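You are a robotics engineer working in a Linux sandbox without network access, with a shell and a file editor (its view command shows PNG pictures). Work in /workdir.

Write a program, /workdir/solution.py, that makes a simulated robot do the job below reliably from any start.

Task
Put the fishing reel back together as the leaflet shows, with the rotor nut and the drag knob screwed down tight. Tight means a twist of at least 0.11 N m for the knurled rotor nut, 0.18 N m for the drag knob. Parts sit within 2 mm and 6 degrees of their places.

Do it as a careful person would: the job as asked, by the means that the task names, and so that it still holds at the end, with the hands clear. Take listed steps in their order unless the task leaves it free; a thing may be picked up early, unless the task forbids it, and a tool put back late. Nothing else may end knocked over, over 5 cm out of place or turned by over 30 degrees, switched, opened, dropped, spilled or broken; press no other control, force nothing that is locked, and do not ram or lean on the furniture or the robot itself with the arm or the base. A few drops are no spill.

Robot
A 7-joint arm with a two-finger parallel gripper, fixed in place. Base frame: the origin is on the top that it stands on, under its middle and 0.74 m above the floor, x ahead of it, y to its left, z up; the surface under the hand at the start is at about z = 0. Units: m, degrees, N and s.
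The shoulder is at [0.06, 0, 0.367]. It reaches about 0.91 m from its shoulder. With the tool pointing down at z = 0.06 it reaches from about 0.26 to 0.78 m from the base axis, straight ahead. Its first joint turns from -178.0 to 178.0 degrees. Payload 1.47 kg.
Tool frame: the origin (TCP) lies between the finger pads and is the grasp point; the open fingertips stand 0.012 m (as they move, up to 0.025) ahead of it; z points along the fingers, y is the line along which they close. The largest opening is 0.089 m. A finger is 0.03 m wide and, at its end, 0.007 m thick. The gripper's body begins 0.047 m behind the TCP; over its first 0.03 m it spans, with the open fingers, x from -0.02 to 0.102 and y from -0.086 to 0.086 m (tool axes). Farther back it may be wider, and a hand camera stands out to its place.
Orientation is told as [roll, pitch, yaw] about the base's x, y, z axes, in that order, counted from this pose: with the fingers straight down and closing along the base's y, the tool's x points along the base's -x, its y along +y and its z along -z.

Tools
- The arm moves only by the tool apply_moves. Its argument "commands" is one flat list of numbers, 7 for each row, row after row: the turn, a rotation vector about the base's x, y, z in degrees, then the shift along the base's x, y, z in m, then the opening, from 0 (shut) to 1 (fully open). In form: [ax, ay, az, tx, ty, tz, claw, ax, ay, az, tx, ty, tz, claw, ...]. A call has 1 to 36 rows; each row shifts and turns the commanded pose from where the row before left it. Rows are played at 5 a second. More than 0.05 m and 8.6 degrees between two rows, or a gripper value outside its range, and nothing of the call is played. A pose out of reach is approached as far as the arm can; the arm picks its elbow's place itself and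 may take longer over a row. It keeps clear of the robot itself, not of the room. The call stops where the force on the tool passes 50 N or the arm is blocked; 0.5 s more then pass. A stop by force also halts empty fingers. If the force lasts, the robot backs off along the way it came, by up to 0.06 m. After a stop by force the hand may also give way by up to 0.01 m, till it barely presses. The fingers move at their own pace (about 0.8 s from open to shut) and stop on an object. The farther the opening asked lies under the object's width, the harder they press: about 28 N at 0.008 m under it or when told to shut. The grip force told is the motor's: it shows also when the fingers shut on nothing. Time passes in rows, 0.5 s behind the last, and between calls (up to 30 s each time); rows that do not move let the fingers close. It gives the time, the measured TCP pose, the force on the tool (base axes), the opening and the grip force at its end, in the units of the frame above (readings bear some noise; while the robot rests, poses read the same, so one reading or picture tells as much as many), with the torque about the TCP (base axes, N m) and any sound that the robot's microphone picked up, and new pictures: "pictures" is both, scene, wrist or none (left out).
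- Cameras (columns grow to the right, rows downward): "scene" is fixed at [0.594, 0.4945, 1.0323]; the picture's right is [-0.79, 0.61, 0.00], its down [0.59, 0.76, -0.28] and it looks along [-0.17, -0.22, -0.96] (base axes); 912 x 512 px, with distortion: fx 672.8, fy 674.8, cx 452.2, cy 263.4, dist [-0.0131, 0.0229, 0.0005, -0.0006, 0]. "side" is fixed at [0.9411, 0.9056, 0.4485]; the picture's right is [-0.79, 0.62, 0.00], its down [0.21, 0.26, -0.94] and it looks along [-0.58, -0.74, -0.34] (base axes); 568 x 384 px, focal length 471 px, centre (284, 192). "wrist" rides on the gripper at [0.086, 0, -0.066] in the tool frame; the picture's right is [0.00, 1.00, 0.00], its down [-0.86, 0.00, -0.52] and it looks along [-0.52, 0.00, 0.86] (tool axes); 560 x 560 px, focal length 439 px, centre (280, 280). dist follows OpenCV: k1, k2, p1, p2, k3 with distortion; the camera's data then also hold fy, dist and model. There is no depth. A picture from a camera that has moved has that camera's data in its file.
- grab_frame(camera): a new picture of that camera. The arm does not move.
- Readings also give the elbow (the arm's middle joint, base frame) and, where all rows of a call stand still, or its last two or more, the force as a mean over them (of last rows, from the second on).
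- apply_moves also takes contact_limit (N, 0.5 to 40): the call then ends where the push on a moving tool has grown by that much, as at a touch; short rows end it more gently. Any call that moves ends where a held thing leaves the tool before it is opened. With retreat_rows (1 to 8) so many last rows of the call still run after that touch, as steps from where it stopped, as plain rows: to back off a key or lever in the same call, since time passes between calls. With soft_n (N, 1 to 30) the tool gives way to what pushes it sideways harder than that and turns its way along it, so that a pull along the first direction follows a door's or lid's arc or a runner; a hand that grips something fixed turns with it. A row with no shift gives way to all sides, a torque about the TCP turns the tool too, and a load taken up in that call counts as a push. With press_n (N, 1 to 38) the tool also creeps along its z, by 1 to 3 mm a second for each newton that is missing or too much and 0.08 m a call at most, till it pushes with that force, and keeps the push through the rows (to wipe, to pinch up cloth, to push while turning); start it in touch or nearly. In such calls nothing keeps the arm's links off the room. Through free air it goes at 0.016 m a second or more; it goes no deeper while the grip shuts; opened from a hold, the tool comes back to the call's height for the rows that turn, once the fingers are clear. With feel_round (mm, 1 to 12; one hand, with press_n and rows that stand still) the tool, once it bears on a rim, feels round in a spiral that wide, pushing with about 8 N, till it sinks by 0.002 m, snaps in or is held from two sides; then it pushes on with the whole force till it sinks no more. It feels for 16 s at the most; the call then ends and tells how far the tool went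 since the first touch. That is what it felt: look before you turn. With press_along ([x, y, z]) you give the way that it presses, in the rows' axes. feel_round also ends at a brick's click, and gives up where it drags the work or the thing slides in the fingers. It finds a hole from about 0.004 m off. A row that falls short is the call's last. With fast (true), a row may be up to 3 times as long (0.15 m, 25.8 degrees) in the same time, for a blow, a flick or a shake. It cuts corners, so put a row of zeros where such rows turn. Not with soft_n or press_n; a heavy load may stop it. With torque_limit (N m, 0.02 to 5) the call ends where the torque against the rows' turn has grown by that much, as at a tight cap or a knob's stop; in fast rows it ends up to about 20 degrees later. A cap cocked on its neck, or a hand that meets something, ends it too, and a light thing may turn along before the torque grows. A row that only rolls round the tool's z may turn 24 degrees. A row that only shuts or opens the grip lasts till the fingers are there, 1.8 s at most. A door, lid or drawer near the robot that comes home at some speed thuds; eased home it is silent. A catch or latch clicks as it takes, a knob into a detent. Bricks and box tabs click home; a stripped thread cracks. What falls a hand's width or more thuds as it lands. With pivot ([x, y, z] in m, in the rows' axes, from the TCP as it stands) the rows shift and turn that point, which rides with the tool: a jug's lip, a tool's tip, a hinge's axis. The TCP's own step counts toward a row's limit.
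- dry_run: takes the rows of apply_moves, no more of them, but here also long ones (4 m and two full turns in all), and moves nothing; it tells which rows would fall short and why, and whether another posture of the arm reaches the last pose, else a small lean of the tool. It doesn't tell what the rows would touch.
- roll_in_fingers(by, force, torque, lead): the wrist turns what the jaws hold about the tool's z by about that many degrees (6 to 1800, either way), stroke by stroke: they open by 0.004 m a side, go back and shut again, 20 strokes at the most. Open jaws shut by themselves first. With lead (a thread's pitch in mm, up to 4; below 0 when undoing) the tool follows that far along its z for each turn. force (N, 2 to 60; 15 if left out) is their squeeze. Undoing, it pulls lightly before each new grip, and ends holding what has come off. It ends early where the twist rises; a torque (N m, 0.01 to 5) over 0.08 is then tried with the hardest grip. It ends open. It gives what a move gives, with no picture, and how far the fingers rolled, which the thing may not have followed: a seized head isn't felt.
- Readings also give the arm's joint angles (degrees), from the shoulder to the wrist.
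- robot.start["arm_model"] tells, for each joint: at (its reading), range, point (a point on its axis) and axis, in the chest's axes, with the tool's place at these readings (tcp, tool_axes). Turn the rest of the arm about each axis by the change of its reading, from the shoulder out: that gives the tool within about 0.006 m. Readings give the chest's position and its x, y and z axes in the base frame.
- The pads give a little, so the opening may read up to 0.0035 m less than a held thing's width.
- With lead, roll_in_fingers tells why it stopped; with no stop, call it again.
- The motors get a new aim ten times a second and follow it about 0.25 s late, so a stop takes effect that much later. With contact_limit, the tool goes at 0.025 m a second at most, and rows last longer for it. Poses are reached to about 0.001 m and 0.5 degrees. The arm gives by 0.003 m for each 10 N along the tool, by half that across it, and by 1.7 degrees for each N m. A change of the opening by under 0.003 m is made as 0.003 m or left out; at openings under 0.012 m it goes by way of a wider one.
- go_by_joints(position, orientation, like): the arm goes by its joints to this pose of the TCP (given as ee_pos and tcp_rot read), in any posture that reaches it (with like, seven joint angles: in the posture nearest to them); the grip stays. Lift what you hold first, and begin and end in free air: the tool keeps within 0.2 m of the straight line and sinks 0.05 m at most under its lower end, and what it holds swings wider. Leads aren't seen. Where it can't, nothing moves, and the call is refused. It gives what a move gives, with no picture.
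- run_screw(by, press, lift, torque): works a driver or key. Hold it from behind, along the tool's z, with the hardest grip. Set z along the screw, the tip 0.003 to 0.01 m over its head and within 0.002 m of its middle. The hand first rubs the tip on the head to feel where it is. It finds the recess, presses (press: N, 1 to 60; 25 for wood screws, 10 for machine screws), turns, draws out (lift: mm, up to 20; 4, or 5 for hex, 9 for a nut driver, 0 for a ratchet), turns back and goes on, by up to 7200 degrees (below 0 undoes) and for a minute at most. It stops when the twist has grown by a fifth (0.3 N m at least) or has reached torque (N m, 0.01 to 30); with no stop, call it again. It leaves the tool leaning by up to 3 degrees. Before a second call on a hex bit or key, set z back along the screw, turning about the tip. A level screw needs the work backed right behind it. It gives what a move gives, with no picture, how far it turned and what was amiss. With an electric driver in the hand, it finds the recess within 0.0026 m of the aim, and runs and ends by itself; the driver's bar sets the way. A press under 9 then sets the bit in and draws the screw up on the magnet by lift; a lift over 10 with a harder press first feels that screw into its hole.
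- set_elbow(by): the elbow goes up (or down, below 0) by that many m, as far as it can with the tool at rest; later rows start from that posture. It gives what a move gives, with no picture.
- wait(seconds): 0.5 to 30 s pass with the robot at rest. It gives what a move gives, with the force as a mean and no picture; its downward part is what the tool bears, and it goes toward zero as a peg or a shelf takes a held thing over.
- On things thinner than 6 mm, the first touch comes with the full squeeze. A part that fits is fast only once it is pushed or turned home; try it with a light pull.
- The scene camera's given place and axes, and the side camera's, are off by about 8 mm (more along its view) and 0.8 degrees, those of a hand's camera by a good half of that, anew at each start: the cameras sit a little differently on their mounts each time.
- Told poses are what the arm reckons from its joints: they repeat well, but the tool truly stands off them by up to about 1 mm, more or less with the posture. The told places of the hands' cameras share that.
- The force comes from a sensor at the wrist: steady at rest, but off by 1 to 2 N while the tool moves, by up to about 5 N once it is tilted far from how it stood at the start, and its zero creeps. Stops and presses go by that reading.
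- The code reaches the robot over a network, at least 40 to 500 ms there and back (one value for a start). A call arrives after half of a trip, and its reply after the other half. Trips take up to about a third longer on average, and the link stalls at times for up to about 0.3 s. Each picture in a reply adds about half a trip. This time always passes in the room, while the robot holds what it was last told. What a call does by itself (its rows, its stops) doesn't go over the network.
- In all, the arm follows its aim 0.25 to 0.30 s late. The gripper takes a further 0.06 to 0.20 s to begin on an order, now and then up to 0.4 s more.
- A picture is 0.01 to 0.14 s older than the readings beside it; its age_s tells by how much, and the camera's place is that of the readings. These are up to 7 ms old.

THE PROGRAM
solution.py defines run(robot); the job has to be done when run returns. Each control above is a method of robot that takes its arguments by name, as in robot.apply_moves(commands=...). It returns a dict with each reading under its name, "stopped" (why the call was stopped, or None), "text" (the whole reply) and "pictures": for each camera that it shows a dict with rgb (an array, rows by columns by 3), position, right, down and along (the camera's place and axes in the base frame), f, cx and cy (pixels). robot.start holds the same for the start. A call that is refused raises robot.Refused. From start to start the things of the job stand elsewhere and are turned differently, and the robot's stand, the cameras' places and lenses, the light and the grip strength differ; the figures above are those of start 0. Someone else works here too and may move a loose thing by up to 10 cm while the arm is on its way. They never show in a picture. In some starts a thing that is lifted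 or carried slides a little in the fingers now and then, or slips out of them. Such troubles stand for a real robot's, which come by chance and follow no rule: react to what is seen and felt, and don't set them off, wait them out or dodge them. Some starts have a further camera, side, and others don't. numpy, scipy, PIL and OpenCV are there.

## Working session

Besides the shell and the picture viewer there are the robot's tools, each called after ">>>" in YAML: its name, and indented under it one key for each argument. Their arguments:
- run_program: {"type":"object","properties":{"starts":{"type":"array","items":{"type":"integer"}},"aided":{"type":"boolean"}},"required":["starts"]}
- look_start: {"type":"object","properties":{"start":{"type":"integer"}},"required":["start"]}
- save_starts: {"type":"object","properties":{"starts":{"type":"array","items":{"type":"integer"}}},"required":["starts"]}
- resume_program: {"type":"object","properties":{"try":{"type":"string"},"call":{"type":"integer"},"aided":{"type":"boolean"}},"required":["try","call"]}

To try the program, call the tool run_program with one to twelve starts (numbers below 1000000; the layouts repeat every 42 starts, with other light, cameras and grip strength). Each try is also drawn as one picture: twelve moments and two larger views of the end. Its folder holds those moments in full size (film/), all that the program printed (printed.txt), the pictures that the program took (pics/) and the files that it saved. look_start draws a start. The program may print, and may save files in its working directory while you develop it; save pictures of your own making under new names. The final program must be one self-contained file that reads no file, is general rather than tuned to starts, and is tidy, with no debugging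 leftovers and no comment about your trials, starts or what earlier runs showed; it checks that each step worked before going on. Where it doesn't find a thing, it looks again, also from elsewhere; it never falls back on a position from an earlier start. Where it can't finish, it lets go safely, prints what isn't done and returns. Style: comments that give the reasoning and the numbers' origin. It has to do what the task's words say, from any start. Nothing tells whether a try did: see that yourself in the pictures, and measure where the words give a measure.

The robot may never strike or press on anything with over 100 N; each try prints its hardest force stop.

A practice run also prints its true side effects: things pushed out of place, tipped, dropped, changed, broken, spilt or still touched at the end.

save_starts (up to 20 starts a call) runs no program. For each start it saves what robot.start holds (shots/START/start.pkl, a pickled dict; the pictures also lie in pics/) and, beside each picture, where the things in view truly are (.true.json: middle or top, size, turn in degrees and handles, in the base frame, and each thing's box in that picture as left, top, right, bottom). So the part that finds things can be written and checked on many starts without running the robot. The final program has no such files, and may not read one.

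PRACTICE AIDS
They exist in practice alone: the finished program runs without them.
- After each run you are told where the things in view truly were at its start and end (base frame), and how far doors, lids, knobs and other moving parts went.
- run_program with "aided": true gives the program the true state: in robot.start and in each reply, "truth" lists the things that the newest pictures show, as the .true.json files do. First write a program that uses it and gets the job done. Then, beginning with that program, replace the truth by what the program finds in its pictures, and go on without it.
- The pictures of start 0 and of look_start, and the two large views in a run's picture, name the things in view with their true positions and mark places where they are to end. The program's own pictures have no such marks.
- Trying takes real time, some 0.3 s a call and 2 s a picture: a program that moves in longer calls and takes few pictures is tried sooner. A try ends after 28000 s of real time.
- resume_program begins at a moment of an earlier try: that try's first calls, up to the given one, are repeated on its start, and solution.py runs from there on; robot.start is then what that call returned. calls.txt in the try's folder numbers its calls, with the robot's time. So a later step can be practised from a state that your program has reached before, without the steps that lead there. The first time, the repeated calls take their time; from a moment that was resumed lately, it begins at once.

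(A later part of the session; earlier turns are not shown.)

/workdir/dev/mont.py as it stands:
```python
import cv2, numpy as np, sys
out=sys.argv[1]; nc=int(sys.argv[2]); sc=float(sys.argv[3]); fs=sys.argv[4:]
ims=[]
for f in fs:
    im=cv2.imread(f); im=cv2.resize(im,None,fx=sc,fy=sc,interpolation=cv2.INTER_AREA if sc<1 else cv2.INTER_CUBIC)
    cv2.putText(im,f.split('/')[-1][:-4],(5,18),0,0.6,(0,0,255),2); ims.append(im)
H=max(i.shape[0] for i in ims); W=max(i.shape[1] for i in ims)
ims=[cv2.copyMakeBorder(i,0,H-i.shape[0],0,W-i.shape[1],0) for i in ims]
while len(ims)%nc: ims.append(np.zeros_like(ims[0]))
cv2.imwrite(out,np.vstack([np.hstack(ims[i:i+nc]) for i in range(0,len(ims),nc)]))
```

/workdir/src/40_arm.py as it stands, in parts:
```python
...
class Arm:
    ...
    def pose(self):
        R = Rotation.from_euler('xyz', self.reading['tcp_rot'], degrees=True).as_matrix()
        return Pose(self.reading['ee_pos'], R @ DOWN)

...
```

```bash
cd /workdir; for d in runs/018_*; do echo "#### $d"; grep -v -e measure -e LOOK -e notice -e creep -e stroke -e turned $d/log.txt | cut -c1-200; done
```

```text
#### runs/018_start1
   5.4 reel 0.9095 <462.1 -159.2 0.0 y81.5>
  34.1 calibrated <467.5 -155.0 -0.0 y80.7> 0.8891 <-4.3 -2.2 -4.8 y-0.0 tilt 0.2>
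  34.1 ===== rotor
  56.7 down rotor None <582.8 -292.1 37.2 y-176.5 lean 0.2> <583.2 -292.4 36.9 y-176.4 lean 0.0> [-0.1 -0.2 0]
  58.3 gripped 0.0825 20.6 [-0.5 -0.1 1]
  67.0 in hand rotor 0.7578 0.7313 <0.2 0.0 37.7 y0.0 lean 0.1> -> [-0.0002073 -0.0001915 0.0001417] [0.06454 -0.1862 0.3905]
  73.3 slid rotor None <467.6 -155.1 91.8 y80.6 tilt 0.2> <467.5 -155.0 92.0 y80.7> [-0.1 -0.1 1.2] 0.0825
  77.2 on shaft rotor [0.8125 0.091] 0.7224 0.8351 <467.4 -154.8 91.6 y80.5>
  80.2 ===== rotor nut
  90.6 down rotor nut None <419.5 49.8 27.2 y-165.0 lean 0.1> <419.4 50.2 26.9 y-165.0 lean 0.0> [-0.1 0.2 0.5]
  91.9 gripped 0.0207 20.7 [-0.3 0 0.4]
 100.4 in hand rotor nut 0.9712 1 <0.1 0.0 27.2 y-165.0 lean 0.1> -> [0.0003221 -7.704e-06 0.0003229] [-0.0369 0.4061 0.0005437]
 105.9 slid rotor nut stopped in row 17: the force on the tool changed by as much as was asked; the commanded po <467.4 -155.2 109.9 y-39.2 tilt 0.2> <467.5 -155.0 110.0 y-39.3> [-0.4 -0.4 0.6] 0.0207
 110.0 on shaft rotor nut [0.893 0.112] 0.748 0.9674 <467.4 -155.2 110.3 y-39.3>
 201.8 on shaft rotor nut [0.9875 0.103] 0.6033 0.9773 <467.5 -154.9 103.8 y42.8>
 208.0 ===== click gear
 221.8 down click gear stopped in row 12: the force on the tool changed by as much as was asked; the commanded po <796.8 -202.8 28.3 y-195.2 lean 15.9> <796.2 -202.7 23.8 y-195.0 lean 16.0> [-0.7 0.4 
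 221.8 !!! TROUBLE the fingers met something on the way down <796.8 -202.8 28.3 y-195.2 lean 15.9> 0.0307
 235.8 down click gear stopped in row 12: the force on the tool changed by as much as was asked; the commanded po <796.2 -202.6 28.4 y-195.2 lean 15.9> <796.4 -202.6 23.8 y-195.0 lean 16.0> [-0.2 0.4 
 235.8 !!! TROUBLE the fingers met something on the way down <796.2 -202.6 28.4 y-195.2 lean 15.9> 0.0307
 249.6 down click gear stopped in row 12: the force on the tool changed by as much as was asked; the commanded po <795.8 -202.3 28.2 y-195.2 lean 15.9> <796.0 -202.6 23.8 y-195.0 lean 16.0> [-0.6 0.1 
 249.6 !!! TROUBLE the fingers met something on the way down <795.8 -202.3 28.2 y-195.2 lean 15.9> 0.0307
 263.8 down click gear stopped in row 12: the force on the tool changed by as much as was asked; the commanded po <796.1 -202.6 28.2 y-195.2 lean 15.9> <796.2 -202.6 23.8 y-195.0 lean 16.0> [-0.7 0.6 
 263.8 !!! TROUBLE the fingers met something on the way down <796.1 -202.6 28.2 y-195.2 lean 15.9> 0.0307
 277.6 down click gear stopped in row 12: the force on the tool changed by as much as was asked; the commanded po <796.3 -202.8 28.6 y-195.2 lean 15.8> <796.2 -202.7 23.8 y-195.0 lean 16.0> [-0.2 0.2 
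 277.6 !!! TROUBLE the fingers met something on the way down <796.3 -202.8 28.6 y-195.2 lean 15.8> 0.0307
 277.6 END real 300.1 cpu 36.68
NoneType: None
#### runs/018_start2
   5.3 reel 0.8659 <483.0 204.8 0.0 y128.0>
  33.3 calibrated <484.2 204.6 -0.1 y125.2> 0.9187 <0.0 3.0 -5.3 y0.2 tilt 0.3>
  33.3 ===== rotor
  57.6 down rotor None <571.2 294.5 36.7 y-108.0 lean 0.2> <571.4 294.3 36.9 y-108.0 lean 0.0> [0 0 -0.5]
  59.0 gripped 0.0825 28.3 [-0.1 -0.1 0.6]
  66.3 in hand rotor 0.7677 0.8245 <-8.0 0.0 37.0 y-180.0 lean 0.2> -> [-0.0001829 0.0001099 0.0004416] [-0.01302 -0.5864 -0.09884]
  72.5 slid rotor None <484.2 204.6 91.4 y125.5 tilt 0.2> <484.2 204.6 91.9 y125.2> [0.6 0.4 0.3] 0.0825
  76.5 on shaft rotor [0.859 0.091] 0.8855 0.8779 <484.1 204.8 91.3 y124.9>
  76.5 ===== rotor nut
  86.8 down rotor nut None <459.7 67.1 26.6 y-164.8 lean 0.1> <459.8 67.2 26.9 y-165.0 lean 0.0> [0.4 0.2 -0.4]
  88.3 gripped 0.0207 28.1 [0.5 0.1 -0.1]
  95.7 in hand rotor nut 0.983 0.8529 <-0.1 0.0 26.9 y-164.8 lean 0.1> -> [0.0004523 -6.014e-05 -0.0004072] [0.02005 0.459 -0.001127]
 101.0 slid rotor nut stopped in row 17: the force on the tool changed by as much as was asked; the commanded po <484.6 204.8 110.6 y5.2 tilt 0.2> <484.2 204.6 109.9 y5.2> [0 -0.1 0.1] 0.0207
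 105.0 on shaft rotor nut [0.9512 0.109] 0.7686 1 <484.2 204.3 110.1 y5.2>
 193.2 on shaft rotor nut [0.9949 0.103] 0.6093 0.9659 <484.1 204.7 103.5 y91.2>
 197.5 ===== click gear
 197.5 hunt click gear [0.9893 0.07961 3.469e-18] None
 197.5 hunt click gear [0.3736 0.04013 3.469e-18] <368.2 31.7 153.9 y-122.7 lean 20.0>
 203.9 hunt click gear [0.3259 0.05048 3.469e-18] <321.0 41.8 153.9 y-119.3 lean 20.0>
 206.7 hunt click gear [0.34 0.4089 -9.209e-05] <334.4 400.6 153.8 y-124.4 lean 20.0>
 211.5 hunt click gear [0.2378 0.2471 -9.209e-05] <240.3 237.4 153.8 y-75.7 lean 20.0>
 215.1 hunt click gear [0.28 0.06043 -9.209e-05] <284.3 51.4 153.8 y-64.7 lean 20.0>
 218.4 hunt click gear [0.5266 0.451 -9.209e-05] <519.5 444.1 153.8 y-136.0 lean 20.0>
 223.7 hunt click gear [0.6884 0.3489 -9.209e-05] <679.7 344.0 153.8 y-151.0 lean 20.0>
 227.1 hunt click gear [0.4025 0.147 -9.209e-05] <412.4 104.9 147.9 y-256.8 lean 0.0>
 232.9 hunt click gear [0.5659 0.2623 -9.209e-05] <557.0 257.7 153.8 y-152.6 lean 20.0>
 238.4 !!! TROUBLE the click gear is not to be seen <556.7 257.6 153.9 y-152.5 lean 20.2> 0.0276
 241.3 hunt click gear [0.9885 0.08 3.469e-18] None
 241.3 hunt click gear [1.065 0.5131 3.469e-18] None
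 241.3 hunt click gear [0.34 0.4089 -9.209e-05] <334.4 400.6 153.8 y-124.4 lean 20.0>
 246.0 hunt click gear [0.2378 0.2471 -9.209e-05] <240.3 237.4 153.8 y-75.7 lean 20.0>
 249.6 hunt click gear [0.28 0.06043 -9.209e-05] <284.3 51.4 153.8 y-64.7 lean 20.0>
 253.0 hunt click gear [0.5266 0.451 -9.209e-05] <519.5 444.1 153.8 y-136.0 lean 20.0>
 258.9 hunt click gear [0.6884 0.3489 -9.209e-05] <679.7 344.0 153.8 y-151.0 lean 20.0>
 262.3 hunt click gear [0.4025 0.147 -9.209e-05] None
 262.3 hunt click gear [0.5659 0.2623 -9.209e-05] <557.0 257.7 153.8 y-152.6 lean 20.0>
 265.7 END real 293.1 cpu 23.92
NoneType: None
#### runs/018_start3
   5.2 reel 0.8793 <527.8 100.2 0.0 y87.5>
  33.9 calibrated <525.3 99.7 -0.1 y87.6> 0.9594 <-2.4 1.1 -7.4 y0.4 tilt 0.2>
  33.9 ===== rotor
  58.8 down rotor None <572.7 215.0 36.8 y-111.5 lean 0.2> <572.4 215.2 36.9 y-111.3 lean 0.0> [0 0.5 0.1]
  60.2 gripped 0.0824 19.5 [0.4 0.5 0.9]
  70.1 in hand rotor 0.5526 0.7562 <-0.0 0.0 37.3 y0.0 lean 0.2> -> [-0.001199 -7.024e-05 0.003312] [-0.4449 -2.398 0.4585]
  76.7 slid rotor stopped in row 23: the force on the tool changed by as much as was asked; the commanded po <525.5 99.3 93.3 y87.7 tilt 0.1> <525.3 99.7 91.9 y87.6> [-0.8 0.1 -0.3] 0.0824
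  80.5 on shaft rotor [0.8415 0.09] 0.683 0.8556 <525.3 99.8 91.7 y86.6>
  84.7 ===== rotor nut
  96.6 down rotor nut stopped in row 12: the force on the tool changed by as much as was asked; the commanded po <235.3 68.7 28.2 y-164.9 lean 16.0> <235.1 68.6 27.1 y-165.0 lean 16.0> [-0.5 -0.7 0.6]
  99.0 gripped 0.0195 19.8 [-0.4 -0.7 0.1]
 107.5 in hand rotor nut 0.9361 0.9545 <-2.9 0.0 30.8 y-165.5 lean 16.0> -> [-0.0002782 0.000149 0.0002812] [0.07481 0.1716 -0.08632]
 113.0 slid rotor nut stopped in row 17: the force on the tool changed by as much as was asked; the commanded po <525.2 99.4 110.2 y-2.5 tilt 0.3> <525.3 99.7 109.9 y-2.4> [-0.7 -0.8 0.8] 0.0195
 117.0 on shaft rotor nut [0.959 0.111] 0.6963 1 <525.4 99.5 110.3 y-2.4>
 207.6 on shaft rotor nut [0.9946 0.103] 0.3571 0.9186 <525.1 99.7 103.8 y97.0>
 210.8 ===== click gear
 219.9 down click gear None <562.9 278.9 26.3 y-150.0 lean 0.1> <563.0 279.2 26.5 y-150.0 lean 0.0> [-0.5 0.1 0.1]
 221.4 gripped 0.0216 20 [-0.5 -0.1 0.5]
 229.6 in hand click gear 0.7667 0.7838 <0.2 0.0 26.5 y-150.0 lean 0.1> -> [0.0008916 0.0001222 -0.0001914] [0.04181 4.097 -0.02191]
 234.7 slid click gear stopped in row 15: the force on the tool changed by as much as was asked; the commanded po <525.8 99.6 116.8 y-17.5 tilt 0.1> <525.3 99.7 116.4 y-17.4> [0.4 -0.1 0.5] 0.0216
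 238.5 on shaft click gear [0.9355 0.1185] 0.5612 0.7429 <525.5 99.6 117.2 y-17.4>
 238.5 ===== spool
 247.8 down spool None <300.7 235.2 40.3 y-135.1 lean 0.1> <300.2 234.8 40.2 y-135.0 lean 0.0> [-0.4 0.2 -0.2]
 249.5 gripped 0.058 20 [-0.9 0.4 -0.2]
 254.7 hunt spool [0.314 0.2257 0] <306.5 219.1 153.9 y-138.4 lean 20.0>
 258.2 hunt spool [0.2667 0.05124 -3.469e-17] <270.8 42.1 153.9 y-66.1 lean 20.0>
 274.2 down spool None <273.7 46.6 40.8 y-164.8 lean 7.9> <274.2 47.3 40.2 y-165.0 lean 8.0> [-0.3 -0.1 0]
 275.6 gripped 0.0577 19.8 [-0.3 -0.3 1]
 284.6 in hand spool 0.4988 0.5329 <5.2 0.0 40.6 y-164.9 lean 7.9> -> [-0.0007372 0.0002279 7.934e-05] [0.1164 0.9037 -0.08066]
 290.2 slid spool stopped in row 16: the force on the tool changed by as much as was asked; the commanded po <524.7 99.1 115.6 y-2.3 tilt 0.5> <525.3 99.7 112.2 y-2.4> [-1.4 -0.2 0.6] 0.0577
 293.8 on shaft spool [0.5526 0.1113] 0.5276 0.4881 <526.0 99.8 112.7 y-2.4>
 293.8 !!! NOT SEATED
 298.0 ===== fibre washer
 308.0 down fibre washer None <739.1 61.1 42.3 y-134.0 lean 0.2> <739.0 61.0 42.3 y-134.0 lean 0.0> [-0.2 0 -0.4]
 309.2 gripped 0.0239 20 [-0.2 0 -0.4]
 317.8 in hand fibre washer 0.9111 1 <-0.0 0.0 24.1 y-105.0 lean 0.2> -> [0.000306 0.0001369 0.000403] [0.003782 0.0923 -6.122e-05]
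 320.9 slid fibre washer None <525.5 99.6 147.2 y-62.2 tilt 0.1> <525.3 99.7 147.9 y-62.4> [-0.4 -0.2 0.5] 0.0239
 329.0 on shaft fibre washer [0.5166 0.1505] 0.1946 0.5484 <525.3 99.8 150.7 y-62.4>
 329.0 !!! NOT SEATED
 329.0 ===== steel washer
 344.1 down steel washer None <782.8 33.9 42.3 y-134.0 lean 8.0> <782.2 33.9 42.1 y-134.0 lean 8.0> [0.2 0.2 0.1]
 345.5 gripped 0.0231 18.7 [-0.2 0.4 0.4]
 354.5 in hand steel washer 0.9128 1 <-0.6 0.0 24.3 y-105.1 lean 8.0> -> [0.000588 8.22e-06 0.0009899] [-0.0126 -2.146 -0.009736]
 357.6 slid steel washer None <524.9 100.0 149.3 y-62.4 tilt 0.1> <525.3 99.7 149.9 y-62.4> [0.1 0.6 -0.4] 0.0231
 361.2 on shaft steel washer [0.4636 0.1415] 0.2845 0.3882 <525.4 99.4 141.0 y-62.4>
 361.2 !!! NOT SEATED
 361.2 ===== drag knob
 369.2 down drag knob None <362.2 74.0 25.9 y-160.3 lean 0.1> <362.3 74.0 25.6 y-160.1 lean 0.0> [0.2 0.1 -0.2]
 370.7 gripped 0.0403 20.6 [0 0.3 -0.1]
 376.7 !!! TROUBLE the arm fell short <530.2 98.8 214.2 y-166.7 lean 1.0> 0.0403
 394.9 down drag knob None <360.6 72.8 24.4 y-160.9 lean 0.2> <360.6 72.8 25.6 y-161.0 lean 0.0> [0.2 0 -0.1]
 396.4 gripped 0.0408 20.1 [0.1 0 0.3]
 402.5 !!! TROUBLE the arm fell short <528.5 100.5 207.9 y-169.1 lean 0.1> 0.0408
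 420.0 down drag knob None <361.2 71.2 25.7 y-159.2 lean 0.1> <360.8 72.0 25.6 y-159.3 lean 0.0> [-0.4 0.4 0.3]
 421.5 gripped 0.0403 20.2 [-0.3 0 0.7]
 427.6 !!! TROUBLE the arm fell short <528.3 100.1 209.1 y-166.5 lean 0.3> 0.0403
 445.9 down drag knob None <360.5 72.0 25.2 y-159.9 lean 0.1> <360.9 71.5 25.6 y-159.9 lean 0.0> [0.1 0.2 -0.2]
 447.4 gripped 0.0403 19.9 [-0.1 0.1 0.1]
 455.9 hunt drag knob [0.5258 0.1001 0] None
 455.9 hunt drag knob [0.6206 0.07938 -1.006e-16] <610.7 78.0 153.9 y-171.9 lean 20.0>
 489.9 !!! TROUBLE no way to take hold of the drag knob <586.5 44.3 148.5 y-22.2 lean 40.0> 0.0889
 489.9 END real 569.9 cpu 48.58
NoneType: None
#### runs/018_start5
   4.0 reel 0.875 <94.9 514.6 0.0 y8.0>
  33.2 calibrated <98.9 515.9 -0.0 y8.5> 0.7729 <2.9 -0.6 1.9 y-0.2 tilt 0.2>
  33.2 ===== rotor
  57.2 down rotor None <43.5 401.0 37.0 y-102.1 lean 0.3> <43.7 400.7 36.9 y-102.2 lean 0.0> [0.1 -0.1 0.2]
  58.7 gripped 0.082 27.4 [0.3 0.2 0.8]
  66.6 in hand rotor 0.603 0.6931 <-0.2 0.0 37.3 y-180.0 lean 0.3> -> [-5.873e-05 -0.0002091 0.0004038] [-0.1812 -0.07085 -0.2056]
  73.1 slid rotor None <99.2 515.9 91.5 y8.8 tilt 0.2> <98.9 515.9 92.0 y8.5> [0.2 0.1 0.4] 0.082
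  77.3 on shaft rotor [0.743 0.091] 0.8803 0.7083 <98.9 516.0 91.6 y7.8>
  77.3 ===== rotor nut
  86.3 down rotor nut None <131.3 425.8 26.7 y-120.0 lean 0.1> <131.6 426.1 26.9 y-120.0 lean 0.0> [0.2 0.1 -0.1]
  87.9 gripped 0.0208 27.8 [0.1 0.1 -0.2]
  95.2 in hand rotor nut 0.8797 0.8214 <0.4 0.0 26.7 y-120.0 lean 0.1> -> [-0.0009801 -0.0004497 0.0007196] [0.08385 0.4094 -0.002338]
 100.5 slid rotor nut stopped in row 17: the force on the tool changed by as much as was asked; the commanded po <98.9 516.3 114.9 y23.3 tilt 0.3> <98.9 515.9 110.0 y23.5> [-0.6 -0.1 -0.5] 0.0196
 104.6 on shaft rotor nut [0.8272 0.111] 0.7665 0.8901 <99.2 515.9 110.5 y23.5>
 198.3 on shaft rotor nut [0.8875 0.103] 0.744 0.931 <99.0 516.0 103.9 y174.1>
 198.3 ===== click gear
 208.1 down click gear None <65.3 329.1 26.3 y-89.9 lean 0.4> <65.0 329.4 26.5 y-90.0 lean 0.0> [-0.4 -0.1 -0.1]
 209.7 gripped 0.0216 28.4 [-0.3 0 0]
 218.1 in hand click gear 0.6538 0.6081 <0.3 0.0 26.3 y-89.9 lean 0.4> -> [-0.0003788 -0.0003582 0.0005987] [0.0393 3.37 0.0008005]
 222.9 slid click gear None <99.6 515.6 116.0 y-6.1 tilt 0.3> <98.9 515.9 116.5 y-6.5> [-0.3 -0.5 -0.4] 0.0204
 226.9 on shaft click gear [0.872 0.1175] 0.6411 0.4928 <99.2 515.9 117.0 y-6.5>
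 226.9 ===== spool
 235.8 down spool None <78.7 645.5 40.1 y-89.9 lean 0.4> <78.6 645.2 40.2 y-90.0 lean 0.0> [-0.2 0.4 0]
 237.4 gripped 0.058 28.2 [-0.4 0.2 0.3]
 245.2 in hand spool 0.6943 0.6433 <-0.2 0.0 40.1 y-89.9 lean 0.5> -> [-0.000374 -0.0005042 -0.0002761] [-0.01622 -0.2117 -0.002947]
 250.7 slid spool stopped in row 16: the force on the tool changed by as much as was asked; the commanded po <99.7 515.9 115.1 y-6.1 tilt 0.3> <98.9 515.9 111.3 y-6.5> [-0.7 -0.7 0.8] 0.058
 256.1 on shaft spool [0.8287 0.1003] 0.8388 0.7152 <99.3 515.6 100.5 y-6.5>
 256.1 ===== fibre washer
 266.5 down fibre washer None <240.8 327.7 42.3 y-156.6 lean 0.2> <240.7 328.2 42.3 y-156.7 lean 0.0> [-0.4 0 0.4]
 268.1 gripped 0.024 27.7 [-0.3 0.2 0.4]
 276.8 in hand fibre washer 0.7882 0.8831 <0.2 0.0 24.2 y-74.9 lean 0.2> -> [6.88e-05 -0.0002192 0.0002133] [0.1034 0.6156 -0.002658]
 280.0 slid fibre washer None <99.3 515.6 147.8 y-21.3 tilt 0.4> <98.9 515.9 148.5 y-21.5> [-0.3 0.1 0.6] 0.024
 283.9 on shaft fibre washer [0.6524 0.1405] 0.5394 0.4225 <99.1 515.9 140.5 y-21.5>
 283.9 !!! NOT SEATED
 283.9 ===== steel washer
 293.9 down steel washer None <248.8 276.9 42.2 y-156.5 lean 0.3> <248.3 276.8 42.3 y-156.7 lean 0.0> [-0.4 -0.4 0.3]
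 295.5 gripped 0.0232 26.5 [-0.5 -0.3 0.6]
 304.6 in hand steel washer 0.7494 0.8919 <-0.2 0.0 24.2 y-74.7 lean 0.3> -> [0.0006898 8.232e-06 -0.0003401] [-0.02139 0.3195 0.0002723]
 307.7 slid steel washer None <99.1 515.9 148.3 y-21.5 tilt 0.3> <98.9 515.9 149.0 y-21.5> [-0.8 0.1 0.2] 0.0232
 311.6 on shaft steel washer [0.8898 0.1375] 0.8584 0.8727 <99.3 515.8 138.4 y-21.5>
 314.5 ===== drag knob
 322.6 down drag knob None <251.8 487.2 25.6 y-116.8 lean 0.1> <251.4 486.9 25.6 y-116.8 lean 0.0> [-0.3 0 0]
 324.1 gripped 0.0416 27.9 [-0.4 0 0.2]
 332.0 in hand drag knob 0.5773 0.7748 <-0.5 0.0 25.7 y-34.0 lean 0.1> -> [-0.001764 -0.0003138 0.001667] [0.0851 0.09523 -0.6]
 334.9 slid drag knob stopped in row 5: the force on the tool changed by as much as was asked; the commanded pos <99.0 516.3 151.1 y-66.6 tilt 0.2> <98.9 515.9 145.0 y-66.5> [-0.1 -0.4 0.3] 0.0416
 337.0 in hand drag knob 0.6805 0.7257 <-2.3 -0.3 27.4 y-34.6 lean 0.0> -> [-0.0002484 -0.0002405 0.0003507] [-0.157 -0.6169 -0.2598]
 339.8 slid drag knob stopped in row 5: the force on the tool changed by as much as was asked; the commanded pos <98.7 515.5 150.3 y-66.4 tilt 0.1> <98.9 515.9 145.0 y-66.5> [-0.2 -0.1 0.1] 0.0416
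 343.2 on shaft drag knob [0.6832 0.1445] 0.8893 0.7131 <99.0 515.4 144.2 y-66.2>
 554.5 on shaft drag knob [0.8162 0.1395] 0.782 0.7438 <99.0 516.2 139.4 y124.5>
 556.3 END real 791.8 cpu 29.57
NoneType: None
```

```bash
cd /workdir; grep -e creep -e stroke -e turned runs/018_start5/log.txt | cut -c1-220 | sed 's/stopped in row/STOP/; s/: the torque grew by the amount asked; the commanded pose is now the meas//'
```

```text
 112.7 stroke 0 160 0.11 0.0208 [1.1 -0.9 0.3] [0 -0.11 0] [78 25 8 118 -6 37 -156]
 117.0   turned None -160 0.1091 0.0208 [2.4 -0.8 0.2] [-0.02 -0.03 0.02] <99.5 515.6 136.0 y-254.7 lean 0.1>
 123.5 stroke 1 160 0.1091 0.0208 [1.4 -1.2 0] [-0.02 -0.04 0.01] [60 28 27 117 -20 39 -146]
 127.4   turned None -160 0.1082 0.0208 [2.1 -0.1 0] [0.04 -0.06 0.02] <99.6 515.7 134.8 y-254.7 lean 0.2>
 134.1 stroke 2 160 0.1082 0.0204 [0.5 -0.7 -0.2] [0.01 -0.08 0.02] [60 28 27 117 -20 39 -146]
 138.0   turned None -160 0.1073 0.0196 [1.7 -1.9 0.8] [0.05 0.01 0.01] <100.0 514.7 134.0 y-254.7 lean 0.2>
 144.7 stroke 3 160 0.1073 0.0192 [0.6 -0.3 -0.2] [0.04 -0.08 0.01] [60 28 26 117 -20 39 -147]
 149.1   turned None -160 0.1064 0.0192 [2.6 2.7 -0.2] [0.03 0 0.03] <99.5 515.7 132.6 y-254.5 lean 0.1>
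 155.6 stroke 4 160 0.1064 0.0196 [0.2 -0.1 0.3] [-0.01 -0.1 0.01] [58 29 29 117 -22 40 -145]
 159.5   turned None -160 0.1056 0.0196 [1.6 1.4 0.1] [0.04 -0.05 0] <99.8 516.0 132.4 y-254.7 lean 0.2>
 165.9 stroke 5 160 0.1056 0.0196 [0.3 0.3 0.1] [-0.01 -0.08 0] [58 29 28 117 -22 39 -145]
 169.9   turned None -160 0.1047 0.0196 [2 1.1 0.5] [0.03 -0.03 -0.02] <99.4 515.9 131.6 y-254.4 lean 0.2>
 176.3 stroke 6 160 0.1047 0.0192 [1.9 -0.6 0.7] [0.02 -0.1 -0.01] [58 29 29 117 -22 39 -144]
 177.7   turned None 99.99 0.1045 0.0192 [0 -0.4 0] [0.03 -0.07 -0.01] <99.4 515.7 131.8 y5.6 lean 0.1>
 184.4   turned STOP 30 -71.59 0.104 0.0192 [-0.1 -1.3 0] [0.02 -0.12 -0.11] <99.3 515.7 131.1 y-165.9 lean 0.2>
 185.4   creep -73.59 0.0192 [0.2 -0.7 -0.2] [0.04 -0.04 0.12]
 186.3   creep -75.59 0.0192 [0 -0.2 0.4] [-0.03 -0.03 0.1]
 187.3   creep -77.59 0.0192 [0.2 -0.6 0.4] [0.06 -0.02 0.12]
 188.2   creep -79.59 0.0196 [0 0.2 -0.1] [-0.02 -0.05 0.14]
 189.2   creep -81.59 0.0196 [0.1 0.1 0] [-0.02 -0.05 0.17]
 190.1   creep -83.59 0.0196 [0.1 -0.1 0] [0.01 -0.01 0.2]
 191.1   creep -85.59 0.0196 [-0.5 -0.7 0] [0.05 -0.08 0.2]
 192.0   creep -87.59 0.0196 [-0.2 -0.7 0.1] [0.03 -0.02 0.16]
 193.0   creep -89.59 0.0196 [-0.1 0.1 0] [0 -0.04 0.2]
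 193.9   creep -91.59 0.0196 [-0.4 0.5 -0.1] [-0.03 -0.08 0.26]
 348.3 stroke 0 28.16 0.145 0.01 [0.4 0.6 0] [0.04 -0.14 0] [78 20 8 117 -4 43 -25]
 351.3   turned None -151.8 0.1445 0.01 [0.2 -2.8 1.3] [0.02 -0.07 0.04] <99.7 515.5 181.8 y-246.3 lean 0.3>
 352.6   turned None -160.8 0.1445 0.01 [0.9 -3.1 1.2] [0.07 -0.07 0.04] <99.7 515.5 181.7 y-255.6 lean 0.3>
 358.5 stroke 1 19.15 0.1445 0.01 [0.5 0.5 0] [0 -0.09 0.01] [78 20 8 116 -4 44 -16]
 361.1   turned None -160.9 0.144 0.01 [0.7 -2.9 1.1] [0.17 -0.01 0.04] <99.7 515.2 181.7 y-255.5 lean 0.1>
 366.9 stroke 2 19.14 0.144 0.01 [1.3 0.7 0.1] [-0.01 -0.09 0] [79 20 7 116 -4 44 -16]
 370.3   turned None -160.9 0.1435 0.01 [1.8 -2 1.2] [0 -0.07 0.04] <99.8 515.0 181.3 y-255.5 lean 0.1>
 376.6 stroke 3 19.13 0.1435 0.01 [-1 -0.5 0.2] [0.05 -0.12 0.01] [78 20 8 117 -4 43 -16]
 379.1   turned None -160.9 0.143 0.01 [1.6 -2.5 1.5] [0.04 -0.05 0.03] <99.7 515.0 180.5 y-255.4 lean 0.1>
 384.7 stroke 4 19.12 0.143 0.01 [0.1 0 0.1] [0.04 -0.11 0.02] [78 20 8 117 -4 43 -16]
 387.3   turned None -160.9 0.1425 0.01 [0.8 -2.5 1.3] [0.04 -0.1 0.03] <99.6 515.4 180.2 y-255.4 lean 0.1>
 392.9 stroke 5 19.11 0.1425 0.01 [0 0.5 -0.5] [-0.03 -0.08 0] [80 20 6 117 -3 43 -17]
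 395.7   turned None -140.9 0.142 0.01 [1.5 -2.5 1.3] [0.06 -0.05 0.03] <99.8 515.0 179.6 y-235.4 lean 0.2>
 397.7   turned None -158.9 0.142 0.01 [1.3 -2.2 1.3] [0.04 -0.08 0.03] <99.6 514.9 179.5 y-253.5 lean 0.2>
 403.5 stroke 6 21.09 0.142 0.01 [0.9 0.6 0] [-0.01 -0.07 0] [80 20 6 117 -3 43 -19]
 417.4   turned None -158.9 0.1415 0.01 [1.5 -2.2 1.4] [0.07 -0.05 0.04] <99.8 515.1 179.1 y-253.1 lean 0.2>
 423.5 stroke 7 21.08 0.1415 0.01 [1.6 0.7 0] [0.03 -0.06 0] [79 20 7 117 -4 43 -18]
 437.8   turned None -158.9 0.141 0.01 [1.7 -2.5 1.6] [0.08 -0.08 0.03] <99.9 514.9 178.6 y-253.1 lean 0.3>
 443.5 stroke 8 21.07 0.141 0.01 [0.5 -0.3 0] [0.04 -0.05 -0.01] [78 21 8 117 -4 43 -18]
 457.1   turned None -158.9 0.1405 0.01 [0.7 -2.9 1.2] [0.06 -0.02 0.03] <99.5 515.6 177.8 y-253.3 lean 0.1>
 462.7 stroke 9 21.06 0.1405 0.01 [0.4 0.4 0.1] [-0.01 -0.12 0] [77 21 9 117 -5 43 -18]
 476.6   turned None -158.9 0.14 0.01 [1.9 -2.2 1.2] [0.06 -0.04 0.02] <99.7 515.1 178.1 y-253.1 lean 0.2>
 482.5 stroke 10 21.05 0.14 0.01 [0.4 -0.4 -0.1] [0.06 -0.01 -0.01] [79 21 7 117 -4 43 -18]
 496.0   turned None -159 0.1395 0.01 [2 -2.6 1.2] [0.1 0 0.03] <99.8 515.0 177.2 y-253.4 lean 0.1>
 501.6 stroke 11 21.04 0.1395 0.01 [0.2 -0.2 -0.2] [0.06 -0.04 0.01] [78 21 8 117 -4 43 -18]
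 508.9   turned STOP 26 -54.49 0.1393 0.01 [0.1 0.1 -0.2] [0.06 -0.14 -0.06] <100.0 515.7 177.2 y-148.8 lean 0.3>
 509.9   creep -56.49 0.01 [0 -0.1 0.4] [0 -0.07 0.06]
 510.9   creep -58.49 0.01 [-0.1 -0.4 0.2] [0.01 -0.06 0.08]
 511.8   creep -60.49 0.01 [-0.2 -0.4 0.3] [0.02 -0.1 0.08]
 512.7   creep -62.49 0.01 [0 -0.7 0.1] [0.06 -0.07 0.07]
 513.7   creep -64.49 0.01 [0.1 -0.2 -0.1] [-0.01 -0.03 0.08]
 514.7   creep -66.49 0.01 [-0.1 -0.2 -0.3] [-0.01 -0.05 0.09]
 515.6   creep -68.49 0.01 [-0.1 -0.1 0.3] [-0.03 -0.02 0.07]
 516.6   creep -70.49 0.01 [-0.2 -0.6 0.1] [0.05 -0.05 0.09]
 517.5   creep -72.49 0.01 [-0.2 0.4 -0.3] [-0.07 -0.04 0.11]
 518.5   creep -74.49 0.01 [-0.2 -0.5 -0.1] [0.04 -0.07 0.12]
 519.4   creep -76.49 0.01 [-0.3 -0.4 0.2] [0.03 -0.1 0.11]
 520.4   creep -78.49 0.01 [-0.3 0 0.1] [-0.04 -0.08 0.11]
 521.4   creep -80.49 0.01 [-0.5 -0.4 -0.1] [0.02 -0.1 0.13]
 522.3   creep -82.49 0.01 [0 -0.5 -0.4] [0.07 -0.03 0.14]
 523.2   creep -84.49 0.01 [-0.2 -0.2 -0.1] [0.03 -0.04 0.14]
 524.2   creep -86.49 0.0104 [0.1 -0.4 0] [0.01 -0.04 0.15]
 525.1   creep -88.49 0.0104 [0.1 -0.3 -0.5] [0.04 -0.04 0.18]
 526.1   creep -90.49 0.0104 [0.4 -0.3 -0.3] [0.03 -0.04 0.17]
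 527.0   creep -92.49 0.0104 [-0.4 -0.4 0.2] [0.03 -0.09 0.15]
 528.0   creep -94.49 0.0104 [-0.3 -0.5 0] [0.05 -0.07 0.19]
 528.9   creep -96.49 0.0104 [-0.3 -0.1 0] [-0.02 -0.03 0.17]
 529.9   creep -98.49 0.0104 [0 -0.6 0.2] [0.06 -0.01 0.17]
 530.8   creep -100.5 0.0104 [0.3 -2.6 0.8] [0.01 -0.12 0.19]
 531.8   creep -102.5 0.0104 [0.8 -2.7 1] [-0.02 -0.08 0.18]
 532.7   creep -104.5 0.0104 [1.1 -2.6 0.6] [0.01 -0.04 0.21]
 533.7   creep -106.5 0.0104 [1.1 -2.9 1.1] [0.06 0.03 0.19]
 534.7   creep -108.5 0.0104 [0.5 -0.9 0.1] [0.05 -0.02 0.22]
 535.6   creep -110.5 0.0104 [0.4 -2.7 0.9] [0.02 -0.07 0.2]
 536.5   creep -112.5 0.0104 [1.1 -3.2 1.2] [0.01 0.14 0.22]
 537.5   creep -114.5 0.0104 [1 -2.6 1.2] [0.02 -0.05 0.2]
 538.5   creep -116.5 0.0104 [1 -0.9 0.5] [0.02 0.03 0.18]
 539.4   creep -118.5 0.0104 [1 -2.9 1.5] [0.03 -0.03 0.21]
 540.4   creep -120.5 0.0104 [0.9 -2.7 0.8] [0.09 -0.03 0.26]
 541.3   creep -122.5 0.0104 [0.5 -2.6 0.9] [0.04 -0.04 0.23]
 542.3   creep -124.5 0.0104 [0.5 -3.5 0.9] [0.07 0.08 0.23]
 543.2   creep -126.5 0.0104 [0.7 -3 1.1] [0.03 0 0.22]
 544.2   creep -128.5 0.0104 [1 -2.9 1.3] [0.04 0 0.22]
 545.1   creep -130.5 0.0104 [1.1 -3.2 0.9] [0.03 -0.06 0.26]
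 546.1   creep -132.5 0.0104 [1 -2.8 1] [0.04 0.01 0.23]
 547.0   creep -134.5 0.0104 [1 -2.8 1.2] [0.02 -0.01 0.26]
 548.0   creep -136.5 0.0104 [0.7 -2.8 1] [0.03 0 0.23]
 548.9   creep -138.5 0.0104 [-0.5 -4 1.3] [0.02 -0.05 0.25]
 549.9   creep -140.5 0.0104 [-1.6 -2.6 0.7] [-0.01 -0.05 0.23]
 550.8   creep -142.5 0.0104 [0.2 -2.8 0.7] [0 -0.07 0.29]
```

View /workdir/runs/018_start5/film.png

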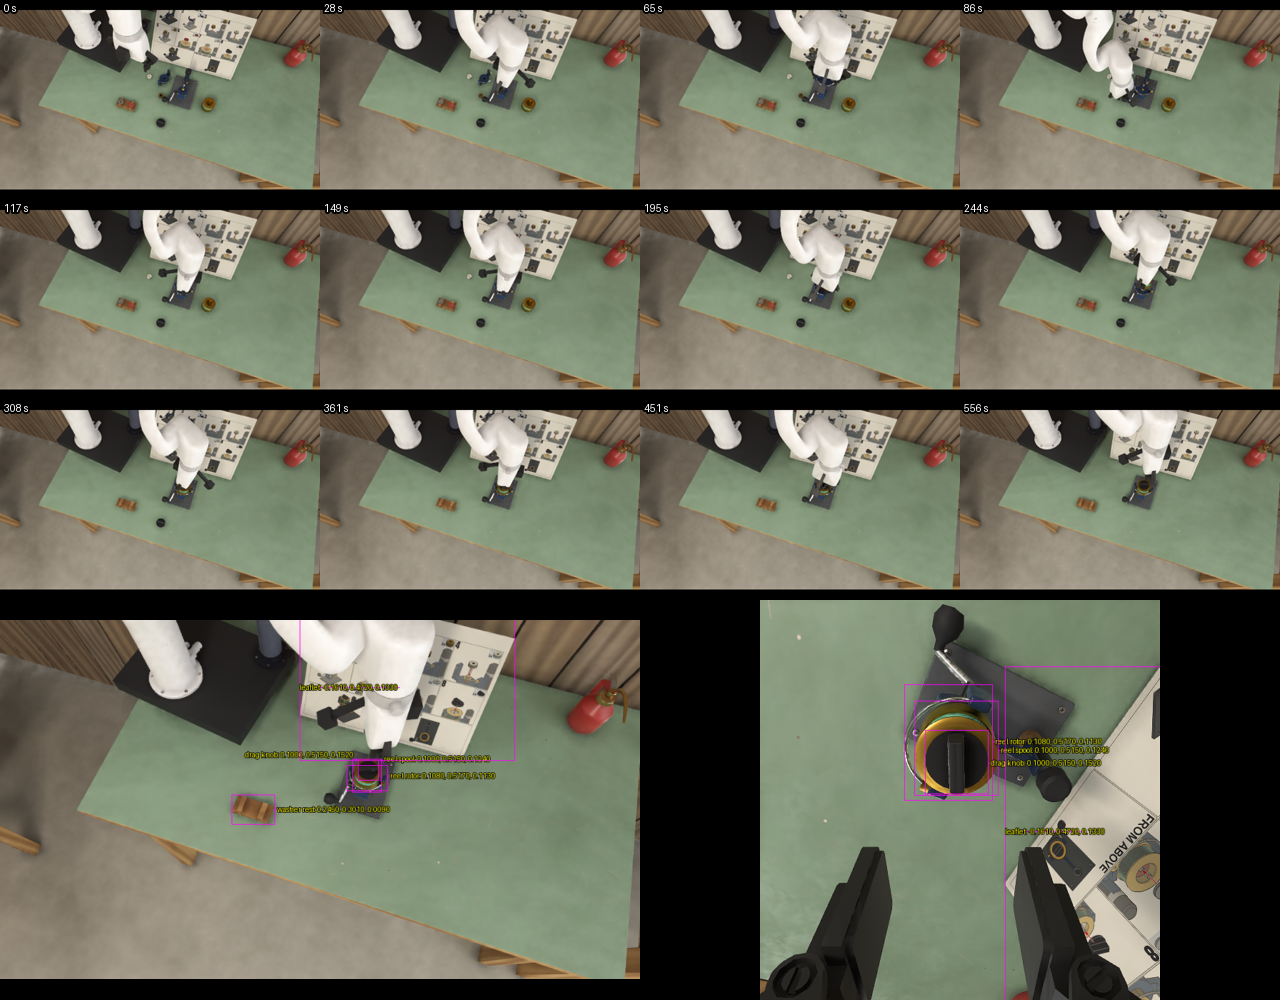

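```bash
cd /workdir; cat > dev/log.sh <<'EOF'
# short log of runs
for d in "$@"; do echo "#### $d"; grep -v -e '  measure ' -e LOOK -e ' notice ' -e creep -e ' stroke ' -e ' turned ' $d/log.txt | sed 's/stopped in row [0-9]*: the force on the tool changed by as much as was asked; the commanded pos\?/TOUCH/; s/; the commanded pose.*measured one\?//' | cut -c1-190; done
EOF
sed -n '/ 249.5/,/ 275/p' runs/018_start3/log.txt | cut -c1-200; grep -n -e 'click gear' runs/018_start2/log.txt | head -30 | cut -c1-150; ls runs/018_start3/pics/*wrist.png | awk '{print NR-2, $0}' | sed -n '19,26p'
```

```text
 249.5 gripped 0.058 20 [-0.9 0.4 -0.2]
 253.6 !!! TROUBLE stopped in row 7: the held thing left the tool; the commanded pose is now the measured one <314.0 225.7 211.1 y-137.5 lean 0.1> 0.046
 254.7 hunt spool [0.314 0.2257 0] <306.5 219.1 153.9 y-138.4 lean 20.0>
 258.2 LOOK 18 <306.3 218.1 154.5 y-138.1 lean 20.0> [37 -10 15 171 37 -2 -27]
 258.2    measure spool 0.4023 0.3551 <283.6 67.4 -0.0 y-0.0> 0.3235
 258.2 notice spool 0.3787 <283.6 67.4 -0.0 y-0.0>
 258.2 hunt spool [0.2667 0.05124 -3.469e-17] <270.8 42.1 153.9 y-66.1 lean 20.0>
 262.6 LOOK 19 <270.3 41.7 154.2 y-65.9 lean 19.8> [27 -29 -38 173 0 40 -120]
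 262.6    measure spool 0.6801 0.5355 <273.5 47.1 0.0 y-0.0> 0.2582
 262.6 notice spool 0.6078 <273.5 47.1 0.0 y-0.0>
 262.6    measure drag knob 0.7769 0.928 <362.0 74.0 -0.0 y-25.1> 0.2791
 262.6 notice drag knob 0.8525 <362.0 74.0 -0.0 y-25.1>
 270.1 LOOK 20 <274.5 46.3 150.7 y-164.7 lean 7.8> [39 -26 -32 171 -22 42 12]
 270.1    measure spool 0.6212 0.5213 <273.0 47.0 -0.0 y-0.0> 0.2319
 270.1 notice spool 0.5712 <273.0 47.0 -0.0 y-0.0>
 274.2 down spool None <273.7 46.6 40.8 y-164.8 lean 7.9> <274.2 47.3 40.2 y-165.0 lean 8.0> [-0.3 -0.1 0]
 275.6 gripped 0.0577 19.8 [-0.3 -0.3 1]
47:  33.3    measure click gear 0.6168 0.186 <276.3 361.4 -0.0 y0.0> 0.4827
48:  33.3    measure click gear 0.6041 0.1778 <251.5 344.9 0.0 y0.0> 0.4933
49:  33.3    measure click gear 0.5737 0.1852 <353.8 416.9 -0.0 y0.0> 0.5049
50:  33.3    measure click gear 0.5771 0.0119 <558.1 554.6 -0.0 y0.0> 0.6046
51:  33.3    measure click gear 0.6817 0.1343 <117.9 247.6 -0.0 y0.0> 0.6234
52:  33.3    measure click gear 0.6115 0.2222 <184.6 295.9 -0.0 y0.0> 0.589
53:  33.3    measure click gear 0.5914 0.1096 <615.1 600.1 -0.0 y0.0> 0.6316
54:  33.3 notice click gear 0.4169 <184.6 295.9 -0.0 y0.0>
66:  52.9 notice click gear 0 None
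78:  82.6 notice click gear 0 None
113: 197.5 ===== click gear
114: 197.5 hunt click gear [0.9893 0.07961 3.469e-18] None
115: 197.5 hunt click gear [0.3736 0.04013 3.469e-18] <368.2 31.7 153.9 y-122.7 lean 20.0>
119: 203.9    measure click gear 0.3942 0 <339.4 223.2 -0.0 y0.0> 0.294
120: 203.9 notice click gear 0.1971 <339.4 223.2 -0.0 y0.0>
121: 203.9 hunt click gear [0.3259 0.05048 3.469e-18] <321.0 41.8 153.9 y-119.3 lean 20.0>
125: 206.7    measure click gear 0.4225 0.04878 <261.5 170.1 -0.0 y0.0> 0.2766
126: 206.7    measure click gear 0.4272 0 <279.5 219.1 -0.0 y0.0> 0.2896
127: 206.7 notice click gear 0.2357 <261.5 170.1 -0.0 y0.0>
128: 206.7 hunt click gear [0.34 0.4089 -9.209e-05] <334.4 400.6 153.8 y-124.4 lean 20.0>
132: 211.5    measure click gear 0.587 0.1791 <294.7 378.3 0.0 y0.0> 0.2691
133: 211.5    measure click gear 0.5521 0.1235 <443.5 482.0 0.0 y0.0> 0.2641
134: 211.5    measure click gear 0.4983 0.1154 <353.9 420.3 -0.0 y0.0> 0.2519
135: 211.5 notice click gear 0.3831 <294.7 378.3 0.0 y0.0>
136: 211.5 hunt click gear [0.2378 0.2471 -9.209e-05] <240.3 237.4 153.8 y-75.7 lean 20.0>
138: 215.1    measure click gear 0.6818 0.1268 <93.8 232.9 0.0 y0.0> 0.289
139: 215.1    measure click gear 0.6155 0.1463 <315.2 390.1 0.0 y0.0> 0.2829
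140: 215.1    measure click gear 0.6051 0.1235 <144.4 268.9 0.0 y0.0> 0.2641
141: 215.1 notice click gear 0.4043 <93.8 232.9 0.0 y0.0>
142: 215.1 hunt click gear [0.28 0.06043 -9.209e-05] <284.3 51.4 153.8 y-64.7 lean 20.0>
17 runs/018_start3/pics/132_wrist.png
18 runs/018_start3/pics/142_wrist.png
19 runs/018_start3/pics/144_wrist.png
20 runs/018_start3/pics/147_wrist.png
21 runs/018_start3/pics/155_wrist.png
22 runs/018_start3/pics/160_wrist.png
23 runs/018_start3/pics/166_wrist.png
24 runs/018_start3/pics/173_wrist.png
```

```bash
cd /workdir; python3 dev/mont.py dev/m.png 3 0.9 runs/018_start3/pics/{142,147,155,160}_wrist.png $(ls runs/018_start2/pics/*wrist.png | sed -n '2p;18p')
```

```text
(no output)
```

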